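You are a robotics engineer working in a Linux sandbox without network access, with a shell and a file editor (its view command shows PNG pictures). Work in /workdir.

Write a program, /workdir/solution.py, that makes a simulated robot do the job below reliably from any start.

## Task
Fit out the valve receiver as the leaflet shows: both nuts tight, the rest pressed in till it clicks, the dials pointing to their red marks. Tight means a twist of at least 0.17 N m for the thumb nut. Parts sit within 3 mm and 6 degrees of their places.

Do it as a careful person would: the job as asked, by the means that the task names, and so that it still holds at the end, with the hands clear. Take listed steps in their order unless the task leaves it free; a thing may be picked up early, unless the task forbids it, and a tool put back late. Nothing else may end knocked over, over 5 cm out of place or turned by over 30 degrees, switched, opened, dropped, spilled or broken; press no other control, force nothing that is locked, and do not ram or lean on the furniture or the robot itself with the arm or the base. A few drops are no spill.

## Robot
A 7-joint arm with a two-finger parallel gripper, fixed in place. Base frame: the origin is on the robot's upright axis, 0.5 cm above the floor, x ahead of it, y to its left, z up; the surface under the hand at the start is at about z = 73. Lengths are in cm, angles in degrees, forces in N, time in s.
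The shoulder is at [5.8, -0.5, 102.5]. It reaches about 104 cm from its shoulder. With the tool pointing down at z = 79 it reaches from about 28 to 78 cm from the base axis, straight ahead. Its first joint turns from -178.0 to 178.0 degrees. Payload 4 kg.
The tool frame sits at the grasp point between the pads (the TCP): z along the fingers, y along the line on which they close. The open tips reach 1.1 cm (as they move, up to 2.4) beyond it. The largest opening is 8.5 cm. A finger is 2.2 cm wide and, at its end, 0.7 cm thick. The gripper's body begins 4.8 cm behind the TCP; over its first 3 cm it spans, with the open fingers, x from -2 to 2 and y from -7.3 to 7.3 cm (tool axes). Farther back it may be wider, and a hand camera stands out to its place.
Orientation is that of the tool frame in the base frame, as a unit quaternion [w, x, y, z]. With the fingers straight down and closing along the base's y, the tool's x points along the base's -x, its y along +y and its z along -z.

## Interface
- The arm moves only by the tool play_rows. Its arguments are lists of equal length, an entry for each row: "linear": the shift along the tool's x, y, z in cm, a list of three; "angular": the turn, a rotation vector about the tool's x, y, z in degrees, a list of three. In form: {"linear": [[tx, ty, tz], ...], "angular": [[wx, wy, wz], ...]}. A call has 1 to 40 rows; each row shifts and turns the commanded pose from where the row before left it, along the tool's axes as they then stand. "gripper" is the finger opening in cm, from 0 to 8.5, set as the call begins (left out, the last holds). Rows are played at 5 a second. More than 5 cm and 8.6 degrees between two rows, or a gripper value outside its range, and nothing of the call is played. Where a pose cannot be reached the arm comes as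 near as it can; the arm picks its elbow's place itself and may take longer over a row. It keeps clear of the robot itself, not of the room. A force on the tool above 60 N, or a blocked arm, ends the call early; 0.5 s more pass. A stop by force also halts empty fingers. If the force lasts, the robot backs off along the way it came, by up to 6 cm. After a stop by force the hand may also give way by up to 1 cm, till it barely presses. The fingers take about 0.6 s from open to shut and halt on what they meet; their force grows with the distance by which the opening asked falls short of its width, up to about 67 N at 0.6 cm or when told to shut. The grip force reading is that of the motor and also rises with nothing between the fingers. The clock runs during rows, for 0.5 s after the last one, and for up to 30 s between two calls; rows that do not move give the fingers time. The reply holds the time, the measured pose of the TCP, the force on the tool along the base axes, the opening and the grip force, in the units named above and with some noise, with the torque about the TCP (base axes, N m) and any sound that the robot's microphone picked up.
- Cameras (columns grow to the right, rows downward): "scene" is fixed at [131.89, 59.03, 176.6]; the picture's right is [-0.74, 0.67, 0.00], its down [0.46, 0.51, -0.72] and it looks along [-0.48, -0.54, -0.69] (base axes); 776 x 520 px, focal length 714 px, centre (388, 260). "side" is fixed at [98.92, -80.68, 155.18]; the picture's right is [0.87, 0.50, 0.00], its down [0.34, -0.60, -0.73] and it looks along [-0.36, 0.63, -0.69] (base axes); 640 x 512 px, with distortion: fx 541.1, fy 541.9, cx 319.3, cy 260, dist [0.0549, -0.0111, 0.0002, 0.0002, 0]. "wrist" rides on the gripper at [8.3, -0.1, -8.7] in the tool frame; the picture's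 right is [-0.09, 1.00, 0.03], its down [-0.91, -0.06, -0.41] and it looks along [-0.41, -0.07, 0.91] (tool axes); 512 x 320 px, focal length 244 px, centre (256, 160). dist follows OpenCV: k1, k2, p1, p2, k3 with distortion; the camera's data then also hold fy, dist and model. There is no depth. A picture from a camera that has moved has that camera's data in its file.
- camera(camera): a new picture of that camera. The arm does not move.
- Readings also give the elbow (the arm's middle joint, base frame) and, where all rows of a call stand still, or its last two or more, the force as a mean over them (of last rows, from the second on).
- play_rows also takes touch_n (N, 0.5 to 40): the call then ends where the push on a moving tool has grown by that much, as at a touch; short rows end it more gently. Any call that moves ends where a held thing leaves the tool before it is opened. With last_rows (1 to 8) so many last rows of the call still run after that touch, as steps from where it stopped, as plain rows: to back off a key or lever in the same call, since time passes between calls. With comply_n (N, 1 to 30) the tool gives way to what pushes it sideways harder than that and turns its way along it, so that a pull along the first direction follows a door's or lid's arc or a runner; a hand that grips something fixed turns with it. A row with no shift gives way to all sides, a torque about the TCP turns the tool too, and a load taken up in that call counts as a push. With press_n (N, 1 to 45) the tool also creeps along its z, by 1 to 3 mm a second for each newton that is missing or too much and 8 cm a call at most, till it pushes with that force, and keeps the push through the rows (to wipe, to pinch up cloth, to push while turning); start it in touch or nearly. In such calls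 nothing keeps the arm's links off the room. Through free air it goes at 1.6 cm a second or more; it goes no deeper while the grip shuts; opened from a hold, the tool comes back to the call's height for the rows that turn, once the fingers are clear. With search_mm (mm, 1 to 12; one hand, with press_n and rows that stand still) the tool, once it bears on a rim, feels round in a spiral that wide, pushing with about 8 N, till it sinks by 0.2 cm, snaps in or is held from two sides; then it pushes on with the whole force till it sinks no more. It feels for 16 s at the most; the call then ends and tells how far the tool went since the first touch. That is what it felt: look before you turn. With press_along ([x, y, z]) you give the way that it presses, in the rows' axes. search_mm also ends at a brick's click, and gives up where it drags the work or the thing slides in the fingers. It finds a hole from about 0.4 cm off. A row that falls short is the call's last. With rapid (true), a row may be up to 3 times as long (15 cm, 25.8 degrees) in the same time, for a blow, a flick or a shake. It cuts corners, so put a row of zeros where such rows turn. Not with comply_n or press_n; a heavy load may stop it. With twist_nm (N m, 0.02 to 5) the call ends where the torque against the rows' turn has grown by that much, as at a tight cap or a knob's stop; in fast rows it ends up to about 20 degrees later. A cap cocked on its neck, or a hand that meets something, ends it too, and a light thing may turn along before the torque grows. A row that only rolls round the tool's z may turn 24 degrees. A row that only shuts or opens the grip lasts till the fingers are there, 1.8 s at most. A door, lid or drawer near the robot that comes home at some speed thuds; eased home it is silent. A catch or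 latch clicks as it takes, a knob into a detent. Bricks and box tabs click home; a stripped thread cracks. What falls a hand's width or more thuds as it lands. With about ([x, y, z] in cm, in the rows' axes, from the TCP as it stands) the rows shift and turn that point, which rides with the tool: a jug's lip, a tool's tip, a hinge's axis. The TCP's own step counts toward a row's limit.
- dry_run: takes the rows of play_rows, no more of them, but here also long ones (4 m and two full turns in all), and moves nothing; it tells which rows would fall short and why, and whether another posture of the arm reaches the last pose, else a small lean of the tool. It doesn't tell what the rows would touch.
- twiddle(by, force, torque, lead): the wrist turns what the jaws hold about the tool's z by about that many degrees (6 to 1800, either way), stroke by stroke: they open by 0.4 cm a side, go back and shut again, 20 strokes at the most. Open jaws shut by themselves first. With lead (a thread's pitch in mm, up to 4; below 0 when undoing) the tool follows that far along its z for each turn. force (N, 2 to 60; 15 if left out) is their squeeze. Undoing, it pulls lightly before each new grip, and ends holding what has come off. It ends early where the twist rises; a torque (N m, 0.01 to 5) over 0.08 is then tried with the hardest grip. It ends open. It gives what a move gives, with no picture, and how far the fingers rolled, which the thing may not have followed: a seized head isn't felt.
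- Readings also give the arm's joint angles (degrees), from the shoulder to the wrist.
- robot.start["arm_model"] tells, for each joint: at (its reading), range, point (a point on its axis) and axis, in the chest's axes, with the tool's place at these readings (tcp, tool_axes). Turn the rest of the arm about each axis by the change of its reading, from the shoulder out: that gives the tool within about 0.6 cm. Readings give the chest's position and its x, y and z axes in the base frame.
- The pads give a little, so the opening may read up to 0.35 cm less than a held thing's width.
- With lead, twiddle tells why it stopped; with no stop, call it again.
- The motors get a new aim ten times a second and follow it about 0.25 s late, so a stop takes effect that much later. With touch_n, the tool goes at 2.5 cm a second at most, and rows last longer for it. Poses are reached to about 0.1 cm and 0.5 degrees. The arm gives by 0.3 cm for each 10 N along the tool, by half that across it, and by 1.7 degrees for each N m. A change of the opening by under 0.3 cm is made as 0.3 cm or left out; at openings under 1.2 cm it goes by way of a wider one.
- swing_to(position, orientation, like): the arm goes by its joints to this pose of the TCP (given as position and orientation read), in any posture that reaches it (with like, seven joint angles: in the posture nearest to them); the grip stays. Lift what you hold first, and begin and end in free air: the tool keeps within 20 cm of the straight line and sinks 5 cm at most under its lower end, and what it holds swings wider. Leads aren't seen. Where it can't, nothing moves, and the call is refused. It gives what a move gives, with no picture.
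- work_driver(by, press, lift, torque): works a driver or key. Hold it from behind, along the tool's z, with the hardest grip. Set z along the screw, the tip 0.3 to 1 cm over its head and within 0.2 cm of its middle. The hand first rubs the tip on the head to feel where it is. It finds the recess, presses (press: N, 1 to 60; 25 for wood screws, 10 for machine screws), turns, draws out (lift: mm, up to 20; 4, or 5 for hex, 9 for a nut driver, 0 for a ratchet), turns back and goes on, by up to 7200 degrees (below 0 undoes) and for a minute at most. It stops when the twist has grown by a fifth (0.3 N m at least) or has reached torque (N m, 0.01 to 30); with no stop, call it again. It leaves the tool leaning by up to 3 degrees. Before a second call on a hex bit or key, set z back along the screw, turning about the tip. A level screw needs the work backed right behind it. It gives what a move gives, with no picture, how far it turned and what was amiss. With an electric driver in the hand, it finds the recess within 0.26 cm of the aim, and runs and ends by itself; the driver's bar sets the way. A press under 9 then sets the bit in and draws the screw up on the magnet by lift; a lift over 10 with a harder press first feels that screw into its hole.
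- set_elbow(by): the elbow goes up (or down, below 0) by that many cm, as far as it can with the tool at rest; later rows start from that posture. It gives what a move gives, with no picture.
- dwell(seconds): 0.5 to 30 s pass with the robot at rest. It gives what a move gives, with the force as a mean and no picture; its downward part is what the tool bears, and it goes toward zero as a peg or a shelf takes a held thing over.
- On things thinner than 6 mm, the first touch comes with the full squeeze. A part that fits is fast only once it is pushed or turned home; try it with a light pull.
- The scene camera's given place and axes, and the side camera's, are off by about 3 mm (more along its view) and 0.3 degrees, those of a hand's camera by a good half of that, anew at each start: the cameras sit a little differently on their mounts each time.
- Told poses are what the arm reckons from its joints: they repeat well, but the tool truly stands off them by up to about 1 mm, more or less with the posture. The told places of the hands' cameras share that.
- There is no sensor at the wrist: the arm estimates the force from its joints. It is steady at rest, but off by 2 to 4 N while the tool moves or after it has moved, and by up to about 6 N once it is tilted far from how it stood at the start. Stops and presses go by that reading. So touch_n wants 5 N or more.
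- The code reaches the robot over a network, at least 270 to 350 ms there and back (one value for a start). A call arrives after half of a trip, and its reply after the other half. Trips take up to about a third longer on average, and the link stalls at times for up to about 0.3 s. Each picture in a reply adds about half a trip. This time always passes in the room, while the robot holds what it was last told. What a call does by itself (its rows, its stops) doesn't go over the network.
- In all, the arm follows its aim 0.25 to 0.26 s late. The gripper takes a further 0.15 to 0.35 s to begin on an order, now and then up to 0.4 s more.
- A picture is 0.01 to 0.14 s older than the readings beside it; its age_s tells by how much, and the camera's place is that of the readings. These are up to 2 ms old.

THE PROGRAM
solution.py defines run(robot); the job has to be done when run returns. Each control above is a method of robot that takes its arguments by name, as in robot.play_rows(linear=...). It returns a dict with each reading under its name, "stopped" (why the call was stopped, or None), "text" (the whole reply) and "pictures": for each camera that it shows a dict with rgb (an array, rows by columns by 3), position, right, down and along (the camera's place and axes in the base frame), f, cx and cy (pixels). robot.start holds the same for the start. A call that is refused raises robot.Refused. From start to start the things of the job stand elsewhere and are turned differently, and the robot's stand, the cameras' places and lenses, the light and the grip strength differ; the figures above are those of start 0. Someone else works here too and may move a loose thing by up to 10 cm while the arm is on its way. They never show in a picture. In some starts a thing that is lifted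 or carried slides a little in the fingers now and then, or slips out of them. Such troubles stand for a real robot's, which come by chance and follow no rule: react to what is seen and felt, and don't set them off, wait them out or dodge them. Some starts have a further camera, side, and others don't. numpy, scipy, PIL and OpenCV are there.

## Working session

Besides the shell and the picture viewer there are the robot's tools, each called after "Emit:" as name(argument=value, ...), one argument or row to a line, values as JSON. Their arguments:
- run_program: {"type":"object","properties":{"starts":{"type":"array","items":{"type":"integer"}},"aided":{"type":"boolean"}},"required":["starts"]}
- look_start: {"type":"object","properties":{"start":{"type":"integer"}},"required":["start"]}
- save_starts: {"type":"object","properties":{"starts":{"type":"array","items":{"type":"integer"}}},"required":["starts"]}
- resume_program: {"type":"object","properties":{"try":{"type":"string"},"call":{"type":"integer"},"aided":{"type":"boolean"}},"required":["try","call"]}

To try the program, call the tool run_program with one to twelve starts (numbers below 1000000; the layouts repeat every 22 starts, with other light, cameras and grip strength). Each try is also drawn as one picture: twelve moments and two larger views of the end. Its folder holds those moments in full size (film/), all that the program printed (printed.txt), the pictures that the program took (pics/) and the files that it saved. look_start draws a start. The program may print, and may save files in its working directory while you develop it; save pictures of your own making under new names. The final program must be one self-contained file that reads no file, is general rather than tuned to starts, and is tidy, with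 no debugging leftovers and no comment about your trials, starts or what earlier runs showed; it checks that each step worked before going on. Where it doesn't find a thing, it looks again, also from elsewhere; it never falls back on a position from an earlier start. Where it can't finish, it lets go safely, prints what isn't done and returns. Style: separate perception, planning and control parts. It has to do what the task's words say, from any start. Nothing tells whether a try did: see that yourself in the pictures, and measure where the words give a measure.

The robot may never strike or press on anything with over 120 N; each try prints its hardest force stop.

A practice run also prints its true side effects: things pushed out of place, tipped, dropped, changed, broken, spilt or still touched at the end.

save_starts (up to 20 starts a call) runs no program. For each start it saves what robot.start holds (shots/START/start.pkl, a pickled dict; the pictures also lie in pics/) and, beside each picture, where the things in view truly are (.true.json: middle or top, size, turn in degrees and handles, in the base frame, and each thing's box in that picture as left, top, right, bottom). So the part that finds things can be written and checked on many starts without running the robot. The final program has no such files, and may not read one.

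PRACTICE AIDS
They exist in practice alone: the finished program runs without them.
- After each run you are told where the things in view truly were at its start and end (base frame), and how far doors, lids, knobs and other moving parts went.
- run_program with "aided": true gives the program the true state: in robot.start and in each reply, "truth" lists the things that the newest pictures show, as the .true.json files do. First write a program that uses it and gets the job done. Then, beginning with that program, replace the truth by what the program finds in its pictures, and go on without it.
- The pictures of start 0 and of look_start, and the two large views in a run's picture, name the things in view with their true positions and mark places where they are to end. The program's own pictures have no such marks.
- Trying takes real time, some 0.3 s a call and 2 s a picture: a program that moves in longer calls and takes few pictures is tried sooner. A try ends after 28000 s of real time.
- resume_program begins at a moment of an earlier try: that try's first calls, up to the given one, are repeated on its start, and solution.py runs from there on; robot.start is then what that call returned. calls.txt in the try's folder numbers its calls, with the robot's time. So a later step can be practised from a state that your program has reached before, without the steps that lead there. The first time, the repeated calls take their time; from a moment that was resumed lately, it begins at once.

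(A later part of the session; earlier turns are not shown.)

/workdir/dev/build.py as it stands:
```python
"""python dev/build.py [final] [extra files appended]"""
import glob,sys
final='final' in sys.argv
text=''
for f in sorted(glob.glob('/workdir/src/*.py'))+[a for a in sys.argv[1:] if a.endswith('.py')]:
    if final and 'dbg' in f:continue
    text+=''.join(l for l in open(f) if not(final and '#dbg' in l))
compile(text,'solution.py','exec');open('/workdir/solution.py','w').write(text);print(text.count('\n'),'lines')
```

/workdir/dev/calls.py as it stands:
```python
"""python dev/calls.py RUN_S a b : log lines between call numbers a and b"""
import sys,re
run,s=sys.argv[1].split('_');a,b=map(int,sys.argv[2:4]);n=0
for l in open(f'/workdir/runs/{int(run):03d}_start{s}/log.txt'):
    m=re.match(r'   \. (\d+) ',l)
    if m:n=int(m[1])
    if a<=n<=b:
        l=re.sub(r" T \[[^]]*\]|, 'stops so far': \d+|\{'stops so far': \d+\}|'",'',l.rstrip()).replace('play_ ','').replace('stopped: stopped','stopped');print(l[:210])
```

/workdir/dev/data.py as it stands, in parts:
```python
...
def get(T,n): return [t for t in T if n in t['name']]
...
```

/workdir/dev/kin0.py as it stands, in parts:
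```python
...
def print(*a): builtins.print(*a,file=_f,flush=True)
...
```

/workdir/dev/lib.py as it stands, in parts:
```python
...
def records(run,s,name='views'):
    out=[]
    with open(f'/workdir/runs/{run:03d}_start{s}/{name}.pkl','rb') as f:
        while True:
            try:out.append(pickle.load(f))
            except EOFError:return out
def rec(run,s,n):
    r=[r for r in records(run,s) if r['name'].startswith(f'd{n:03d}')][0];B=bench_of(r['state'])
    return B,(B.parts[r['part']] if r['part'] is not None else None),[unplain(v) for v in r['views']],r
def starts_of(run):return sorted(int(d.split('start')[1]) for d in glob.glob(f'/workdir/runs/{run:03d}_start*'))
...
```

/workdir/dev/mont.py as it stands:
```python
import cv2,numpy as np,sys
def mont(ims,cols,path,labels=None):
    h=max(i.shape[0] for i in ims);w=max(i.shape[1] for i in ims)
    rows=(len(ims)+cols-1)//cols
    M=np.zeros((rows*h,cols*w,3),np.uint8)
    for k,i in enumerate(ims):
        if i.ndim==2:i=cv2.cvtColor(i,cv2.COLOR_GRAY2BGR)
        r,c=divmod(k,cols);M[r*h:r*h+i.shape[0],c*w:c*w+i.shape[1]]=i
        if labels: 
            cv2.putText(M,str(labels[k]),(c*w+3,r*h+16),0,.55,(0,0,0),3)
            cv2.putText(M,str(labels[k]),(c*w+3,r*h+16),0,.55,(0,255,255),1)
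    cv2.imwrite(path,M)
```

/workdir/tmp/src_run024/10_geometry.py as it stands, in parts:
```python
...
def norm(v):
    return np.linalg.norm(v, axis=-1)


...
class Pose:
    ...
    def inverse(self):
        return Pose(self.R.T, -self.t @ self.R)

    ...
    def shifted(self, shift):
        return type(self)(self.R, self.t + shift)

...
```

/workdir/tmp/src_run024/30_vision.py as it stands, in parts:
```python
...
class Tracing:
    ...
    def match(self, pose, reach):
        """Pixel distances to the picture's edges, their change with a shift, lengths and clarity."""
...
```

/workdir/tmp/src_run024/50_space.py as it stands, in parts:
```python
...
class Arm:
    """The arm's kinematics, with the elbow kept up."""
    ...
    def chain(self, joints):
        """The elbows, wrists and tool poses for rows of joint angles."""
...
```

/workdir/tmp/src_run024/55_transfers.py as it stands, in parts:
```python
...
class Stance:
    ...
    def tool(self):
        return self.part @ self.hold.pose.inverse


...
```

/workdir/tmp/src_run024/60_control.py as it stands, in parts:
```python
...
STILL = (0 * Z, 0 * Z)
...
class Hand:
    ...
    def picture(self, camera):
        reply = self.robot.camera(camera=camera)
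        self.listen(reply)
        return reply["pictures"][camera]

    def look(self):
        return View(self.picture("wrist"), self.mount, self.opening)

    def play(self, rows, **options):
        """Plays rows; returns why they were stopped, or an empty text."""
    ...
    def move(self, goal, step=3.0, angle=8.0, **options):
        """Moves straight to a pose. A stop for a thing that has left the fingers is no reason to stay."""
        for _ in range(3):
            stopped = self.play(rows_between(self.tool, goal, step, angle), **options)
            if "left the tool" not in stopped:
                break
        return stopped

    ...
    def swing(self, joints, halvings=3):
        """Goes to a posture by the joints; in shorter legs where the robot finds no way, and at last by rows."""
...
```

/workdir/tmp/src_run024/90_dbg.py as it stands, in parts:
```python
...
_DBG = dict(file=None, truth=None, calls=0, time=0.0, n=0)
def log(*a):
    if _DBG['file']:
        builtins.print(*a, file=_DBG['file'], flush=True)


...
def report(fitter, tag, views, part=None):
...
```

View /workdir/tmp/a.png

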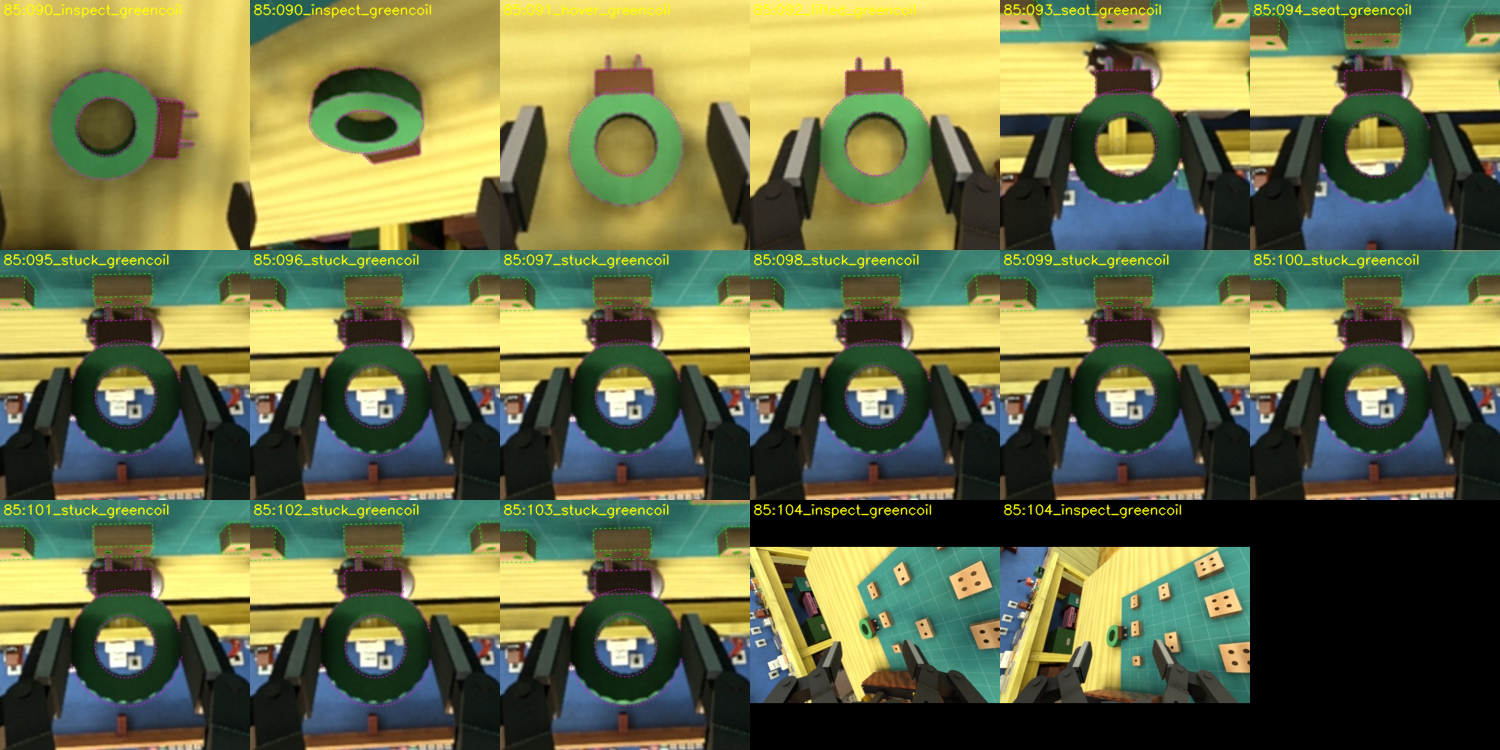

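```bash
cd /workdir; python dev/calls.py 24_85 807 816 | grep -v "^   \. " | cut -c1-170; cd dev; python carry.py 24 | cut -c1-150; cat > t7.py <<'E'
from lib import *
B,p,V,r=rec(24,85,90);print('coil landed',p.middle,B.board.inverse(p.middle))
B,p,V,r=rec(24,87,33);arm=Arm({'chest position':r['state']['shoulder']-6*X})
path=arm.chain(np.linspace([15,71,-2,16,11,83,44],[66,61,-2,43,24,66,105],9))[2].t;print(B.board.inverse(path).round(),B.board.inverse(np.array([119.4,101.3,1.3])))
B,p,V,r=rec(24,86,97);print('red',B.board.inverse(p.middle),B.board.inverse(B.table_outline)[:,:2].round().tolist())
for r in records(24,86)[:97:6]:
    t=[t for t in r['truth'] if 'red' in t['name']];print(r['name'][:12],t and t[0]['centre'],end='; ')
E
python t7.py
```

```text
board [-0.04  0.07 -0.03] support 0.51
refit -0.20 search 0.00
tumbled -0.05
d104_inspect_greencoil not found
71 table [-58. -37.] [64. 33.] edge<10: 4 of 30
72 table [-55. -37.] [64. 32.] edge<10: 4 of 25
74 table [-55. -37.] [64. 32.] edge<10: 4 of 29
  slip 76 transform h 21 edge 23 after 3.2 s
  slip 76 condenser h 12 edge 20 after 2.9 s
76 table [-55. -37.] [63. 32.] edge<10: 0 of 28
77 table [-55. -37.] [63. 32.] edge<10: 5 of 31
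81 table [-56. -37.] [64. 32.] edge<10: 3 of 28
82 table [-56. -37.] [64. 33.] edge<10: 4 of 33
84 table [-56. -38.] [64. 33.] edge<10: 0 of 27
  slip 85 green coi h 21 edge 21 after 2.7 s
85 table [-57. -36.] [63. 32.] edge<10: 4 of 32
  slip 86 condenser h 14 edge 34 after 3.0 s
86 table [-54. -37.] [65. 33.] edge<10: 9 of 26
  slip 87 condenser h 13 edge 22 after 4.8 s
87 table [-55. -37.] [63. 32.] edge<10: 0 of 25
max h, edge, edge at ends, bulge, dur, h at ends
 [[14.98  5.91  5.91  0.57  2.5  14.87]
 [16.1  15.27 15.46  1.05  3.5  16.1 ]
 [19.34 20.89 21.03  2.18  4.8  19.29]
 [23.38 25.97 26.43  4.37  6.8  23.38]
 [26.22 28.79 29.53  6.82  9.9  26.22]]
coil landed [76.6  14.23 75.13] [ 22.53 -18.43  -0.23]
[[-28. -11.  13.]
 [-21. -14.  13.]
 [-14. -17.  13.]
 [ -6. -19.  12.]
 [  1. -19.  12.]
 [  9. -20.  12.]
 [ 17. -19.  12.]
 [ 24. -17.  12.]
 [ 32. -15.  12.]] [ 11.48 -96.2  -73.57]
red [-44.24  31.22   1.  ] [[-54.0, 28.0], [-55.0, -37.0], [-41.0, -37.0], [51.0, -37.0], [64.0, -37.0], [64.0, -27.0], [64.0, 31.0], [29.0, 32.0], [-44.0, 32.0], [-52.0, 29.0]]
d001_survey [31.1, -30.4, 74.7]; d007_seat_tr [27.9, -34.0, 74.7]; d013_lifted_ [27.9, -34.0, 74.7]; d019_done_th [27.9, -34.0, 74.7]; d025_noclick [27.9, -34.0, 74.7]; d031_lifted_ [27.9, -34.0, 74.7]; d037_done_co [27.9, -34.0, 74.7]; d043_inspect [27.9, -34.0, 74.7]; d049_stuck_c [27.9, -34.0, 74.7]; d055_inspect [27.9, -34.0, 74.7]; d061_dial_di [27.9, -34.0, 74.7]; d067_done_di [27.9, -34.0, 74.7]; d073_hover_p [27.9, -34.0, 74.7]; d079_hover_o [27.9, -34.0, 74.7]; d085_inspect [27.9, -34.0, 74.7]; d091_inspect [27.9, -34.0, 74.7]; d097_inspect [27.9, -34.0, 74.7]; 
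```

```bash
cd /workdir; cat > tmp/exp.py <<'E'
def experiment(fitter, part):
    hand = fitter.hand
    def where():
        hand.picture("scene")
        log('truth', [(t['centre'], t['tilt'], t['yaw']) for t in _DBG['truth'] if 'cond' in t['name']])
    where()
    try:
        hand.move(hand.tool.shifted(np.array([-0.67, -0.11, 5.91])))
        for k in range(8):
            where()
            hand.play([STILL] * 2)
        report(fitter, 'x', [hand.look()], part)
        hand.swing(np.array([66, 61, 0, 43, 24, 66, 105.]))
        where()
        report(fitter, 'x', [hand.look()], part)
    except Trouble as t:
        log('TROUBLE', t)
        for k in range(3):
            where()
E
python dev/resume.py 24_87:33 tmp/exp.py
```

```text
2892 lines
d033_lifted_condenser try 024_start87 call 366 842.1 s play_rows
```

Emit:
resume_program(
  try="024_start87",
  call=366,
  aided=true,
)

```text
start 87: the program ran to its end; ended at 851 s after 12 calls; force stops 0; side effects: none; picture: runs/025_start87/film.png
truly, at the start (base frame, cm): receiver cabinet middle [55.9, 32.6, 78.5], turned 131.0 degrees; iron transformer middle [26.8, 48.0, 76.9], turned 149.0 degrees; red valve middle [79.1, 23.8, 75.7], turned 48.0 degrees; gold valve middle [82.3, -0.6, 75.7], turned -34.0 degrees; silver valve middle [73.0, 14.7, 76.5], turned -2.0 degrees; green tuning coil middle [72.5, 4.6, 78.5], turned -65.0 degrees; orange tuning coil middle [69.5, -7.4, 75.1], turned -146.0 degrees; plug-in condenser middle [74.6, -3.5, 74.8], turned 160.0 degrees; plug-in condenser middle [81.7, 14.2, 75.6], turned 140.0 degrees; tuning dial middle [46.4, 51.6, 76.0], turned -43.0 degrees; tuning dial middle [31.8, 58.9, 75.6], turned -42.0 degrees; pilot light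 middle [41.9, 30.8, 75.6], turned 44.0 degrees; thumb nut middle [43.1, 45.6, 75.8], turned 102.0 degrees; thumb nut middle [33.2, 54.4, 75.8], turned -89.0 degrees; loudspeaker horn middle [35.0, 41.2, 80.5], turned -139.0 degrees; receiver leaflet middle [38.5, 12.9, 87.4], turned 130.0 degrees
truly, at the end (base frame, cm): receiver cabinet middle [55.9, 32.6, 78.5], turned 131.0 degrees; iron transformer middle [48.3, 41.5, 82.4], turned -49.0 degrees; red valve middle [79.1, 23.8, 75.7], turned 48.0 degrees; gold valve middle [82.3, -0.6, 75.7], turned -34.0 degrees; silver valve middle [73.0, 14.7, 76.5], turned -2.0 degrees; green tuning coil middle [72.5, 4.6, 78.5], turned -65.0 degrees; orange tuning coil middle [69.6, -7.4, 75.1], turned -147.0 degrees; plug-in condenser middle [74.6, -3.5, 74.8], turned 160.0 degrees; plug-in condenser middle [102.5, 29.4, 74.8], turned 78.0 degrees; tuning dial middle [46.4, 51.6, 76.0], turned -43.0 degrees; tuning dial middle [31.8, 58.9, 75.6], turned -42.0 degrees; pilot light middle [41.9, 30.8, 75.6], turned 44.0 degrees; thumb nut middle [44.5, 38.2, 81.6], turned -22.0 degrees; thumb nut middle [51.9, 44.6, 81.6], turned -70.0 degrees; loudspeaker horn middle [35.0, 41.2, 80.5], turned -139.0 degrees; teal project board middle [54.5, 29.4, 76.5], turned 131.0 degrees
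```

```bash
cd /workdir; python dev/calls.py 25_87 0 20 | cut -c1-200; grep "^truth" runs/025_start87/log.txt | head -3 >/dev/null; ls runs/025_start87/film
```

```text
truth [([74.6, -3.5, 74.8], 90, 160.0), ([81.8, 14.2, 78.6], 96, 142.0)]
   . 3 844.3 {n: 2, d: [-0.44, 0.88, -5.87]} p [80.95, 15.17, 86.95] F [1.3, -0.6, -0.3] g 2.89 81.4 q [15, 71, -2, 17, 11, 82, 44]
truth [([74.6, -3.5, 74.8], 90, 160.0), ([81.1, 14.2, 84.6], 96, 142.0)]
   . 5 846.1 {n: 2, d: [0.0, 0.0, 0.0]} p [80.98, 15.17, 86.95] F [0.12, -0.5, 1.2] g 2.89 81.4 q [15, 71, -2, 17, 11, 82, 44]
truth [([74.6, -3.5, 74.8], 90, 160.0), ([81.1, 14.2, 84.6], 96, 142.0)]
   . 7 847.8 {n: 2, d: [0.0, 0.0, 0.0]} p [80.98, 15.17, 86.95] F [0.07, -0.51, 1.2] g 2.89 81.8 q [15, 71, -2, 17, 11, 82, 44]
truth [([74.6, -3.5, 74.8], 90, 160.0), ([81.1, 14.2, 84.6], 96, 143.0)]
   . 9 849.6 {n: 2, d: [0.0, 0.0, 0.0]} p [80.98, 15.16, 86.96] F [0.07, -0.49, 1.22] g 0.0 60.8 q [15, 71, -2, 17, 11, 82, 44]
TROUBLE it slipped out of the fingers
truth [([74.6, -3.5, 74.8], 90, 160.0), ([98.1, 25.6, 76.4], 117, -157.0)]
truth [([74.6, -3.5, 74.8], 90, 160.0), ([102.5, 29.4, 74.8], 90, 78.0)]
truth [([74.6, -3.5, 74.8], 90, 160.0), ([102.5, 29.4, 74.8], 90, 78.0)]
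00_0s.png
01_41s.png
02_97s.png
03_138s.png
04_202s.png
05_286s.png
06_405s.png
07_559s.png
08_778s.png
09_845s.png
10_850s.png
11_851s.png
```

```bash
cd /workdir; sed -i 's/^    try:$/    try:\n        hand.grip(hand.opening - 0.15)/' tmp/exp.py; python dev/resume.py 24_87:33 tmp/exp.py
```

```text
2893 lines
d033_lifted_condenser try 024_start87 call 366 842.1 s play_rows
```

Emit:
resume_program(
  try="024_start87",
  call=366,
  aided=true,
)

```text
start 87: the program ran to its end; ended at 866 s after 24 calls; force stops 0; side effects: none; picture: runs/026_start87/film.png
truly, at the start (base frame, cm): receiver cabinet middle [55.9, 32.6, 78.5], turned 131.0 degrees; iron transformer middle [26.8, 48.0, 76.9], turned 149.0 degrees; red valve middle [79.1, 23.8, 75.7], turned 48.0 degrees; gold valve middle [82.3, -0.6, 75.7], turned -34.0 degrees; silver valve middle [73.0, 14.7, 76.5], turned -2.0 degrees; green tuning coil middle [72.5, 4.6, 78.5], turned -65.0 degrees; orange tuning coil middle [69.5, -7.4, 75.1], turned -146.0 degrees; plug-in condenser middle [74.6, -3.5, 74.8], turned 160.0 degrees; plug-in condenser middle [81.7, 14.2, 75.6], turned 140.0 degrees; tuning dial middle [46.4, 51.6, 76.0], turned -43.0 degrees; tuning dial middle [31.8, 58.9, 75.6], turned -42.0 degrees; pilot light middle [41.9, 30.8, 75.6], turned 44.0 degrees; thumb nut middle [43.1, 45.6, 75.8], turned 102.0 degrees; thumb nut middle [33.2, 54.4, 75.8], turned -89.0 degrees; loudspeaker horn middle [35.0, 41.2, 80.5], turned -139.0 degrees; receiver leaflet middle [38.5, 12.9, 87.4], turned 130.0 degrees
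truly, at the end (base frame, cm): receiver cabinet middle [55.9, 32.6, 78.5], turned 131.0 degrees; iron transformer middle [48.3, 41.5, 82.4], turned -49.0 degrees; red valve middle [79.1, 23.8, 75.7], turned 48.0 degrees; gold valve middle [82.3, -0.6, 75.7], turned -34.0 degrees; silver valve middle [73.0, 14.7, 76.5], turned -2.0 degrees; green tuning coil middle [72.5, 4.6, 78.5], turned -65.0 degrees; orange tuning coil middle [69.6, -7.4, 75.1], turned -147.0 degrees; plug-in condenser middle [74.6, -3.5, 74.8], turned 160.0 degrees; plug-in condenser middle [82.8, 15.4, 75.4], turned 169.0 degrees; tuning dial middle [46.4, 51.6, 76.0], turned -43.0 degrees; tuning dial middle [31.8, 58.9, 75.6], turned -42.0 degrees; pilot light middle [41.9, 30.8, 75.6], turned 44.0 degrees; thumb nut middle [44.5, 38.2, 81.6], turned -22.0 degrees; thumb nut middle [51.9, 44.6, 81.6], turned -70.0 degrees; loudspeaker horn middle [35.0, 41.2, 80.5], turned -139.0 degrees; purple t-shirt middle [14.8, 59.5, 77.5], its own corners (two of the hem, then the upper outer ends) [[20.3, 64.7, 74.3], [15.5, 60.0, 74.2], [5.8, 64.2, 74.2], [24.9, 57.5, 74.2]], the middle of its top edge [6.0, 54.7, 74.4], 21% lying open
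```

```bash
cd /workdir; python dev/calls.py 26_87 0 30 | cut -c1-150 | sed 's/(\[74.6, -3.5, 74.8\], 90, 160.0), //; s/ p \[.*\] g / g /'
```

```text
truth [([81.8, 14.2, 78.6], 96, 142.0)]
   . 3 844.8 {n: 2, d: [0.0, 0.0, 0.0], gripper: 2.74} g 2.75 0.1 q [15, 75, -2, 20, 11, 76, 43]
   . 4 846.0 {n: 2, d: [-0.44, 0.88, -5.87]} g 2.81 0.1 q [15, 71, -2, 18, 11, 82, 44]
truth [([82.8, 15.4, 75.4], 102, 169.0)]
   . 6 847.8 {n: 2, d: [0.0, 0.0, 0.0]} g 2.81 0.0 q [15, 71, -2, 17, 11, 82, 44]
truth [([82.8, 15.4, 75.4], 102, 169.0)]
   . 8 849.5 {n: 2, d: [0.0, 0.0, 0.0]} g 2.81 0.0 q [15, 71, -2, 17, 11, 82, 44]
truth [([82.8, 15.4, 75.4], 102, 169.0)]
   . 10 851.2 {n: 2, d: [0.0, 0.0, 0.0]} g 2.81 0.1 q [15, 71, -2, 17, 11, 82, 44]
truth [([82.8, 15.4, 75.4], 102, 169.0)]
   . 12 853.0 {n: 2, d: [0.0, 0.0, 0.0]} g 2.81 0.1 q [15, 71, -2, 17, 11, 82, 44]
truth [([82.8, 15.4, 75.4], 102, 169.0)]
   . 14 854.7 {n: 2, d: [0.0, 0.0, 0.0]} g 2.81 0.1 q [15, 71, -2, 17, 11, 82, 44]
truth [([82.8, 15.4, 75.4], 102, 169.0)]
   . 16 856.5 {n: 2, d: [0.0, 0.0, 0.0]} g 2.81 0.0 q [15, 71, -2, 17, 11, 82, 44]
truth [([82.8, 15.4, 75.4], 102, 169.0)]
   . 18 858.2 {n: 2, d: [0.0, 0.0, 0.0]} g 2.81 0.0 q [15, 71, -2, 17, 11, 82, 44]
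truth [([82.8, 15.4, 75.4], 102, 169.0)]
   . 20 859.9 {n: 2, d: [0.0, 0.0, 0.0]} g 2.81 0.1 q [15, 71, -2, 17, 11, 82, 44]
d001_x_condenser q -0.25 true-est [ 1.69  1.2  -9.22] tilt 102/92 yaw 169.0/152
   . 22 864.6 swing {} g 2.81 0.0 q [66, 61, -1, 42, 25, 67, 105]
truth [([82.8, 15.4, 75.4], 102, 169.0)]
d002_x_condenser q -0.23 true-est [ 34.82 -46.91  -9.89] tilt 102/117 yaw 169.0/-90
```

```bash
cd /workdir/dev; cat > slips.py <<'E'
from lib import *
import re
num=lambda s:[float(x) for x in re.findall(r'-?\d+\.?\d*(?:e-?\d+)?',s)]
for run in map(int,sys.argv[1:]):
  for s in starts_of(run):
    L=open(f'/workdir/runs/{run:03d}_start{s}/log.txt').read().split('\n');held=False;ev=[]
    for i,l in enumerate(L):
        if l.startswith('== '): name=l[3:].split(' attempt')[0];held=False
        if l.startswith('plan'): plan=l[5:].split('[')[0]+'['+l.split('[')[1].split(']')[0]+']'
        if l.startswith('width') and 'True' in l: held=True;w=num(l);t0=t;f0=g[1]
        m=re.match(r'   \. \d+ ([\d.]+) .* p \[([^]]*)\].* g ([\d.]+) ([-\d.]+) ',l)
        if m:
            t=float(m[1]);g=float(m[3]),float(m[4])
            if held and "'gripper'" in l and g[1]<5: held=False
            if held and (g[0]<.5 or g[1]<5):
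                held=False;nx=next((x for x in L[i:] if re.match(r'd\d+_(search|inspect)',x)),None);ev.append((name,plan,w,f0,t-t0,np.array(num(m[2])),g,nx))
    if ev: R={r['name'][:4]:r for r in records(run,s)}
    for name,plan,w,f0,dt,p,g,nx in ev:
        d=None
        if nx:
            n=int(nx[1:4]);key={'orange coil':'orange','green coil':'green','pilot light':'pilot','thumb nut':'nut'}.get(name,name)
            ts=[t['centre'] for k in (0,1) for t in (R.get(f'd{n+k:03d}',{}).get('truth') or []) if key in t['name']]
            d=ts and min(norm((np.array(t)-p)[:2]) for t in ts).round()
        print(run,s,name[:9],plan,'w',w,'F%.0f'%f0,'dt%.0f'%dt,'z%.0f'%(p[2]-74),g,'dist',d)
E
python slips.py 18 21 24 | sed 's/  */ /g'
```

```text
18 0 condenser relay 2.6 lean 0.0 [-0.75 -0. 1.98] w [3.29, 3.5] F66 dt10 z15 (0.0, 23.5) dist 2.0
18 12 condenser direct 2.4 lean 55.0 [-0.75 -0. 2.05] w [2.59, 2.6] F41 dt6 z17 (2.59, 0.0) dist 16.0
18 17 condenser direct 2.9 lean 45.0 [0.75 0. 2.3 ] w [2.6, 2.6] F81 dt4 z14 (0.0, 65.0) dist 3.0
18 17 condenser direct 3.7 lean 25.0 [0. 0. 2.3] w [2.6, 2.6] F82 dt18 z19 (0.0, 64.9) dist 4.0
18 17 condenser direct 4.1 lean 25.0 [0. 0. 2.3] w [2.6, 2.6] F82 dt87 z17 (0.0, 65.0) dist 8.0
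18 17 condenser direct 5.7 lean 12.0 [0. 0. 2.55] w [2.65, 2.6] F82 dt23 z14 (0.0, 63.3) dist 2.0
18 19 condenser direct 3.2 lean 37.0 [0.75 0. 2.3 ] w [2.76, 2.7] F73 dt4 z12 (0.0, 54.2) dist 1.0
21 24 condenser relay 5.6 lean 14.0 [0. 0. 2.51] w [1.44, 3.1] F53 dt2 z6 (0.0, 40.8) dist 1.0
21 24 condenser direct 3.4 lean 44.0 [0. 0. 2.54] w [2.72, 2.8] F53 dt7 z11 (0.0, 42.9) dist 4.0
21 24 orange co direct 3.6 lean 44.0 [-0.75 -0. 2.14] w [4.12, 4.2] F52 dt6 z21 (0.0, 26.8) dist 1.0
21 26 pilot lig relay 4.1 lean 8.0 [0.75 0. 2.1 ] w [1.45, 1.5] F45 dt7 z15 (0.0, 36.7) dist 3.0
21 26 orange co relay 6.4 lean 19.0 [-0.75 -0. 2.17] w [3.71, 4.0] F45 dt2 z8 (2.55, 1.4) dist 2.0
21 26 orange co relay 6.4 lean 18.0 [0.4 0. 2.17] w [3.71, 4.0] F45 dt15 z15 (2.64, 0.0) dist 1.0
21 28 orange co direct 3.4 lean 47.0 [-0.75 -0. 1.67] w [3.88, 4.0] F45 dt10 z27 (1.04, 3.3) dist 87.0
21 37 condenser direct 3.2 lean 37.0 [-0.75 -0. 2.3 ] w [2.59, 2.6] F35 dt7 z20 (0.0, 27.6) dist 1.0
21 37 condenser relay 5.7 lean 0.0 [0.4 0. 1.93] w [3.96, 3.9] F35 dt6 z15 (2.81, 0.1) dist 4.0
21 37 dial direct 0.1 lean 0.0 [0. 0. 1.51] w [2.55, 2.5] F35 dt8 z13 (0.0, 25.0) dist 1.0
21 37 orange co relay 5.1 lean 0.0 [-0.75 -0. 1.93] w [3.89, 3.9] F34 dt6 z16 (1.63, 2.7) dist 0.0
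21 39 condenser relay 5.6 lean 14.0 [0. 0. 2.52] w [1.2, 3.0] F72 dt2 z6 (0.0, 58.6) dist 1.0
21 53 orange co direct 3.3 lean 59.0 [-0.75 -0. 2.16] w [4.07, 4.1] F87 dt14 z14 (0.0, 47.2) dist 5.0
24 76 transform direct 0.8 lean 0.0 [0. 0. 2.01] w [3.04, 3.1] F79 dt8 z21 (0.0, 63.7) dist 0.0
24 76 thumb nut direct 0.1 lean 5.0 [0. 0. 1.51] w [2.43, 2.4] F80 dt2 z6 (0.0, 63.6) dist 0.0
24 76 condenser relay 4.5 lean 15.0 [0.75 0. 2.3 ] w [2.69, 2.7] F80 dt20 z12 (0.0, 61.1) dist 2.0
24 77 pilot lig direct 4.5 lean 21.0 [0.75 0. 2.34] w [1.52, 1.6] F40 dt37 z8 (0.0, 32.1) dist 3.0
24 85 green coi direct 0.3 lean 0.0 [0. 0. 1.85] w [1.35, 1.4] F91 dt8 z21 (0.0, 69.4) dist 14.0
24 86 condenser relay 4.5 lean 4.0 [0. 0. 2.55] w [2.68, 2.7] F74 dt8 z12 (0.0, 58.8) dist 10.0
24 86 red valve direct 1.8 lean 53.0 [0. 0. 1.98] w [3.35, 3.5] F74 dt2 z5 (3.41, 0.1) dist 787.0
24 87 condenser relay 5.9 lean 14.0 [0. 0. 2.51] w [2.89, 3.2] F82 dt10 z13 (0.0, 64.9) dist 72.0
```

```bash
cd /workdir && wc -l src/*.py
```

```text
   296 src/10_geometry.py
   234 src/20_models.py
   323 src/30_vision.py
   543 src/40_perception.py
   169 src/50_space.py
   391 src/55_transfers.py
    43 src/58_groping.py
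   253 src/60_control.py
   127 src/65_scout.py
   357 src/70_job.py
   118 src/90_dbg.py
  2854 total
```

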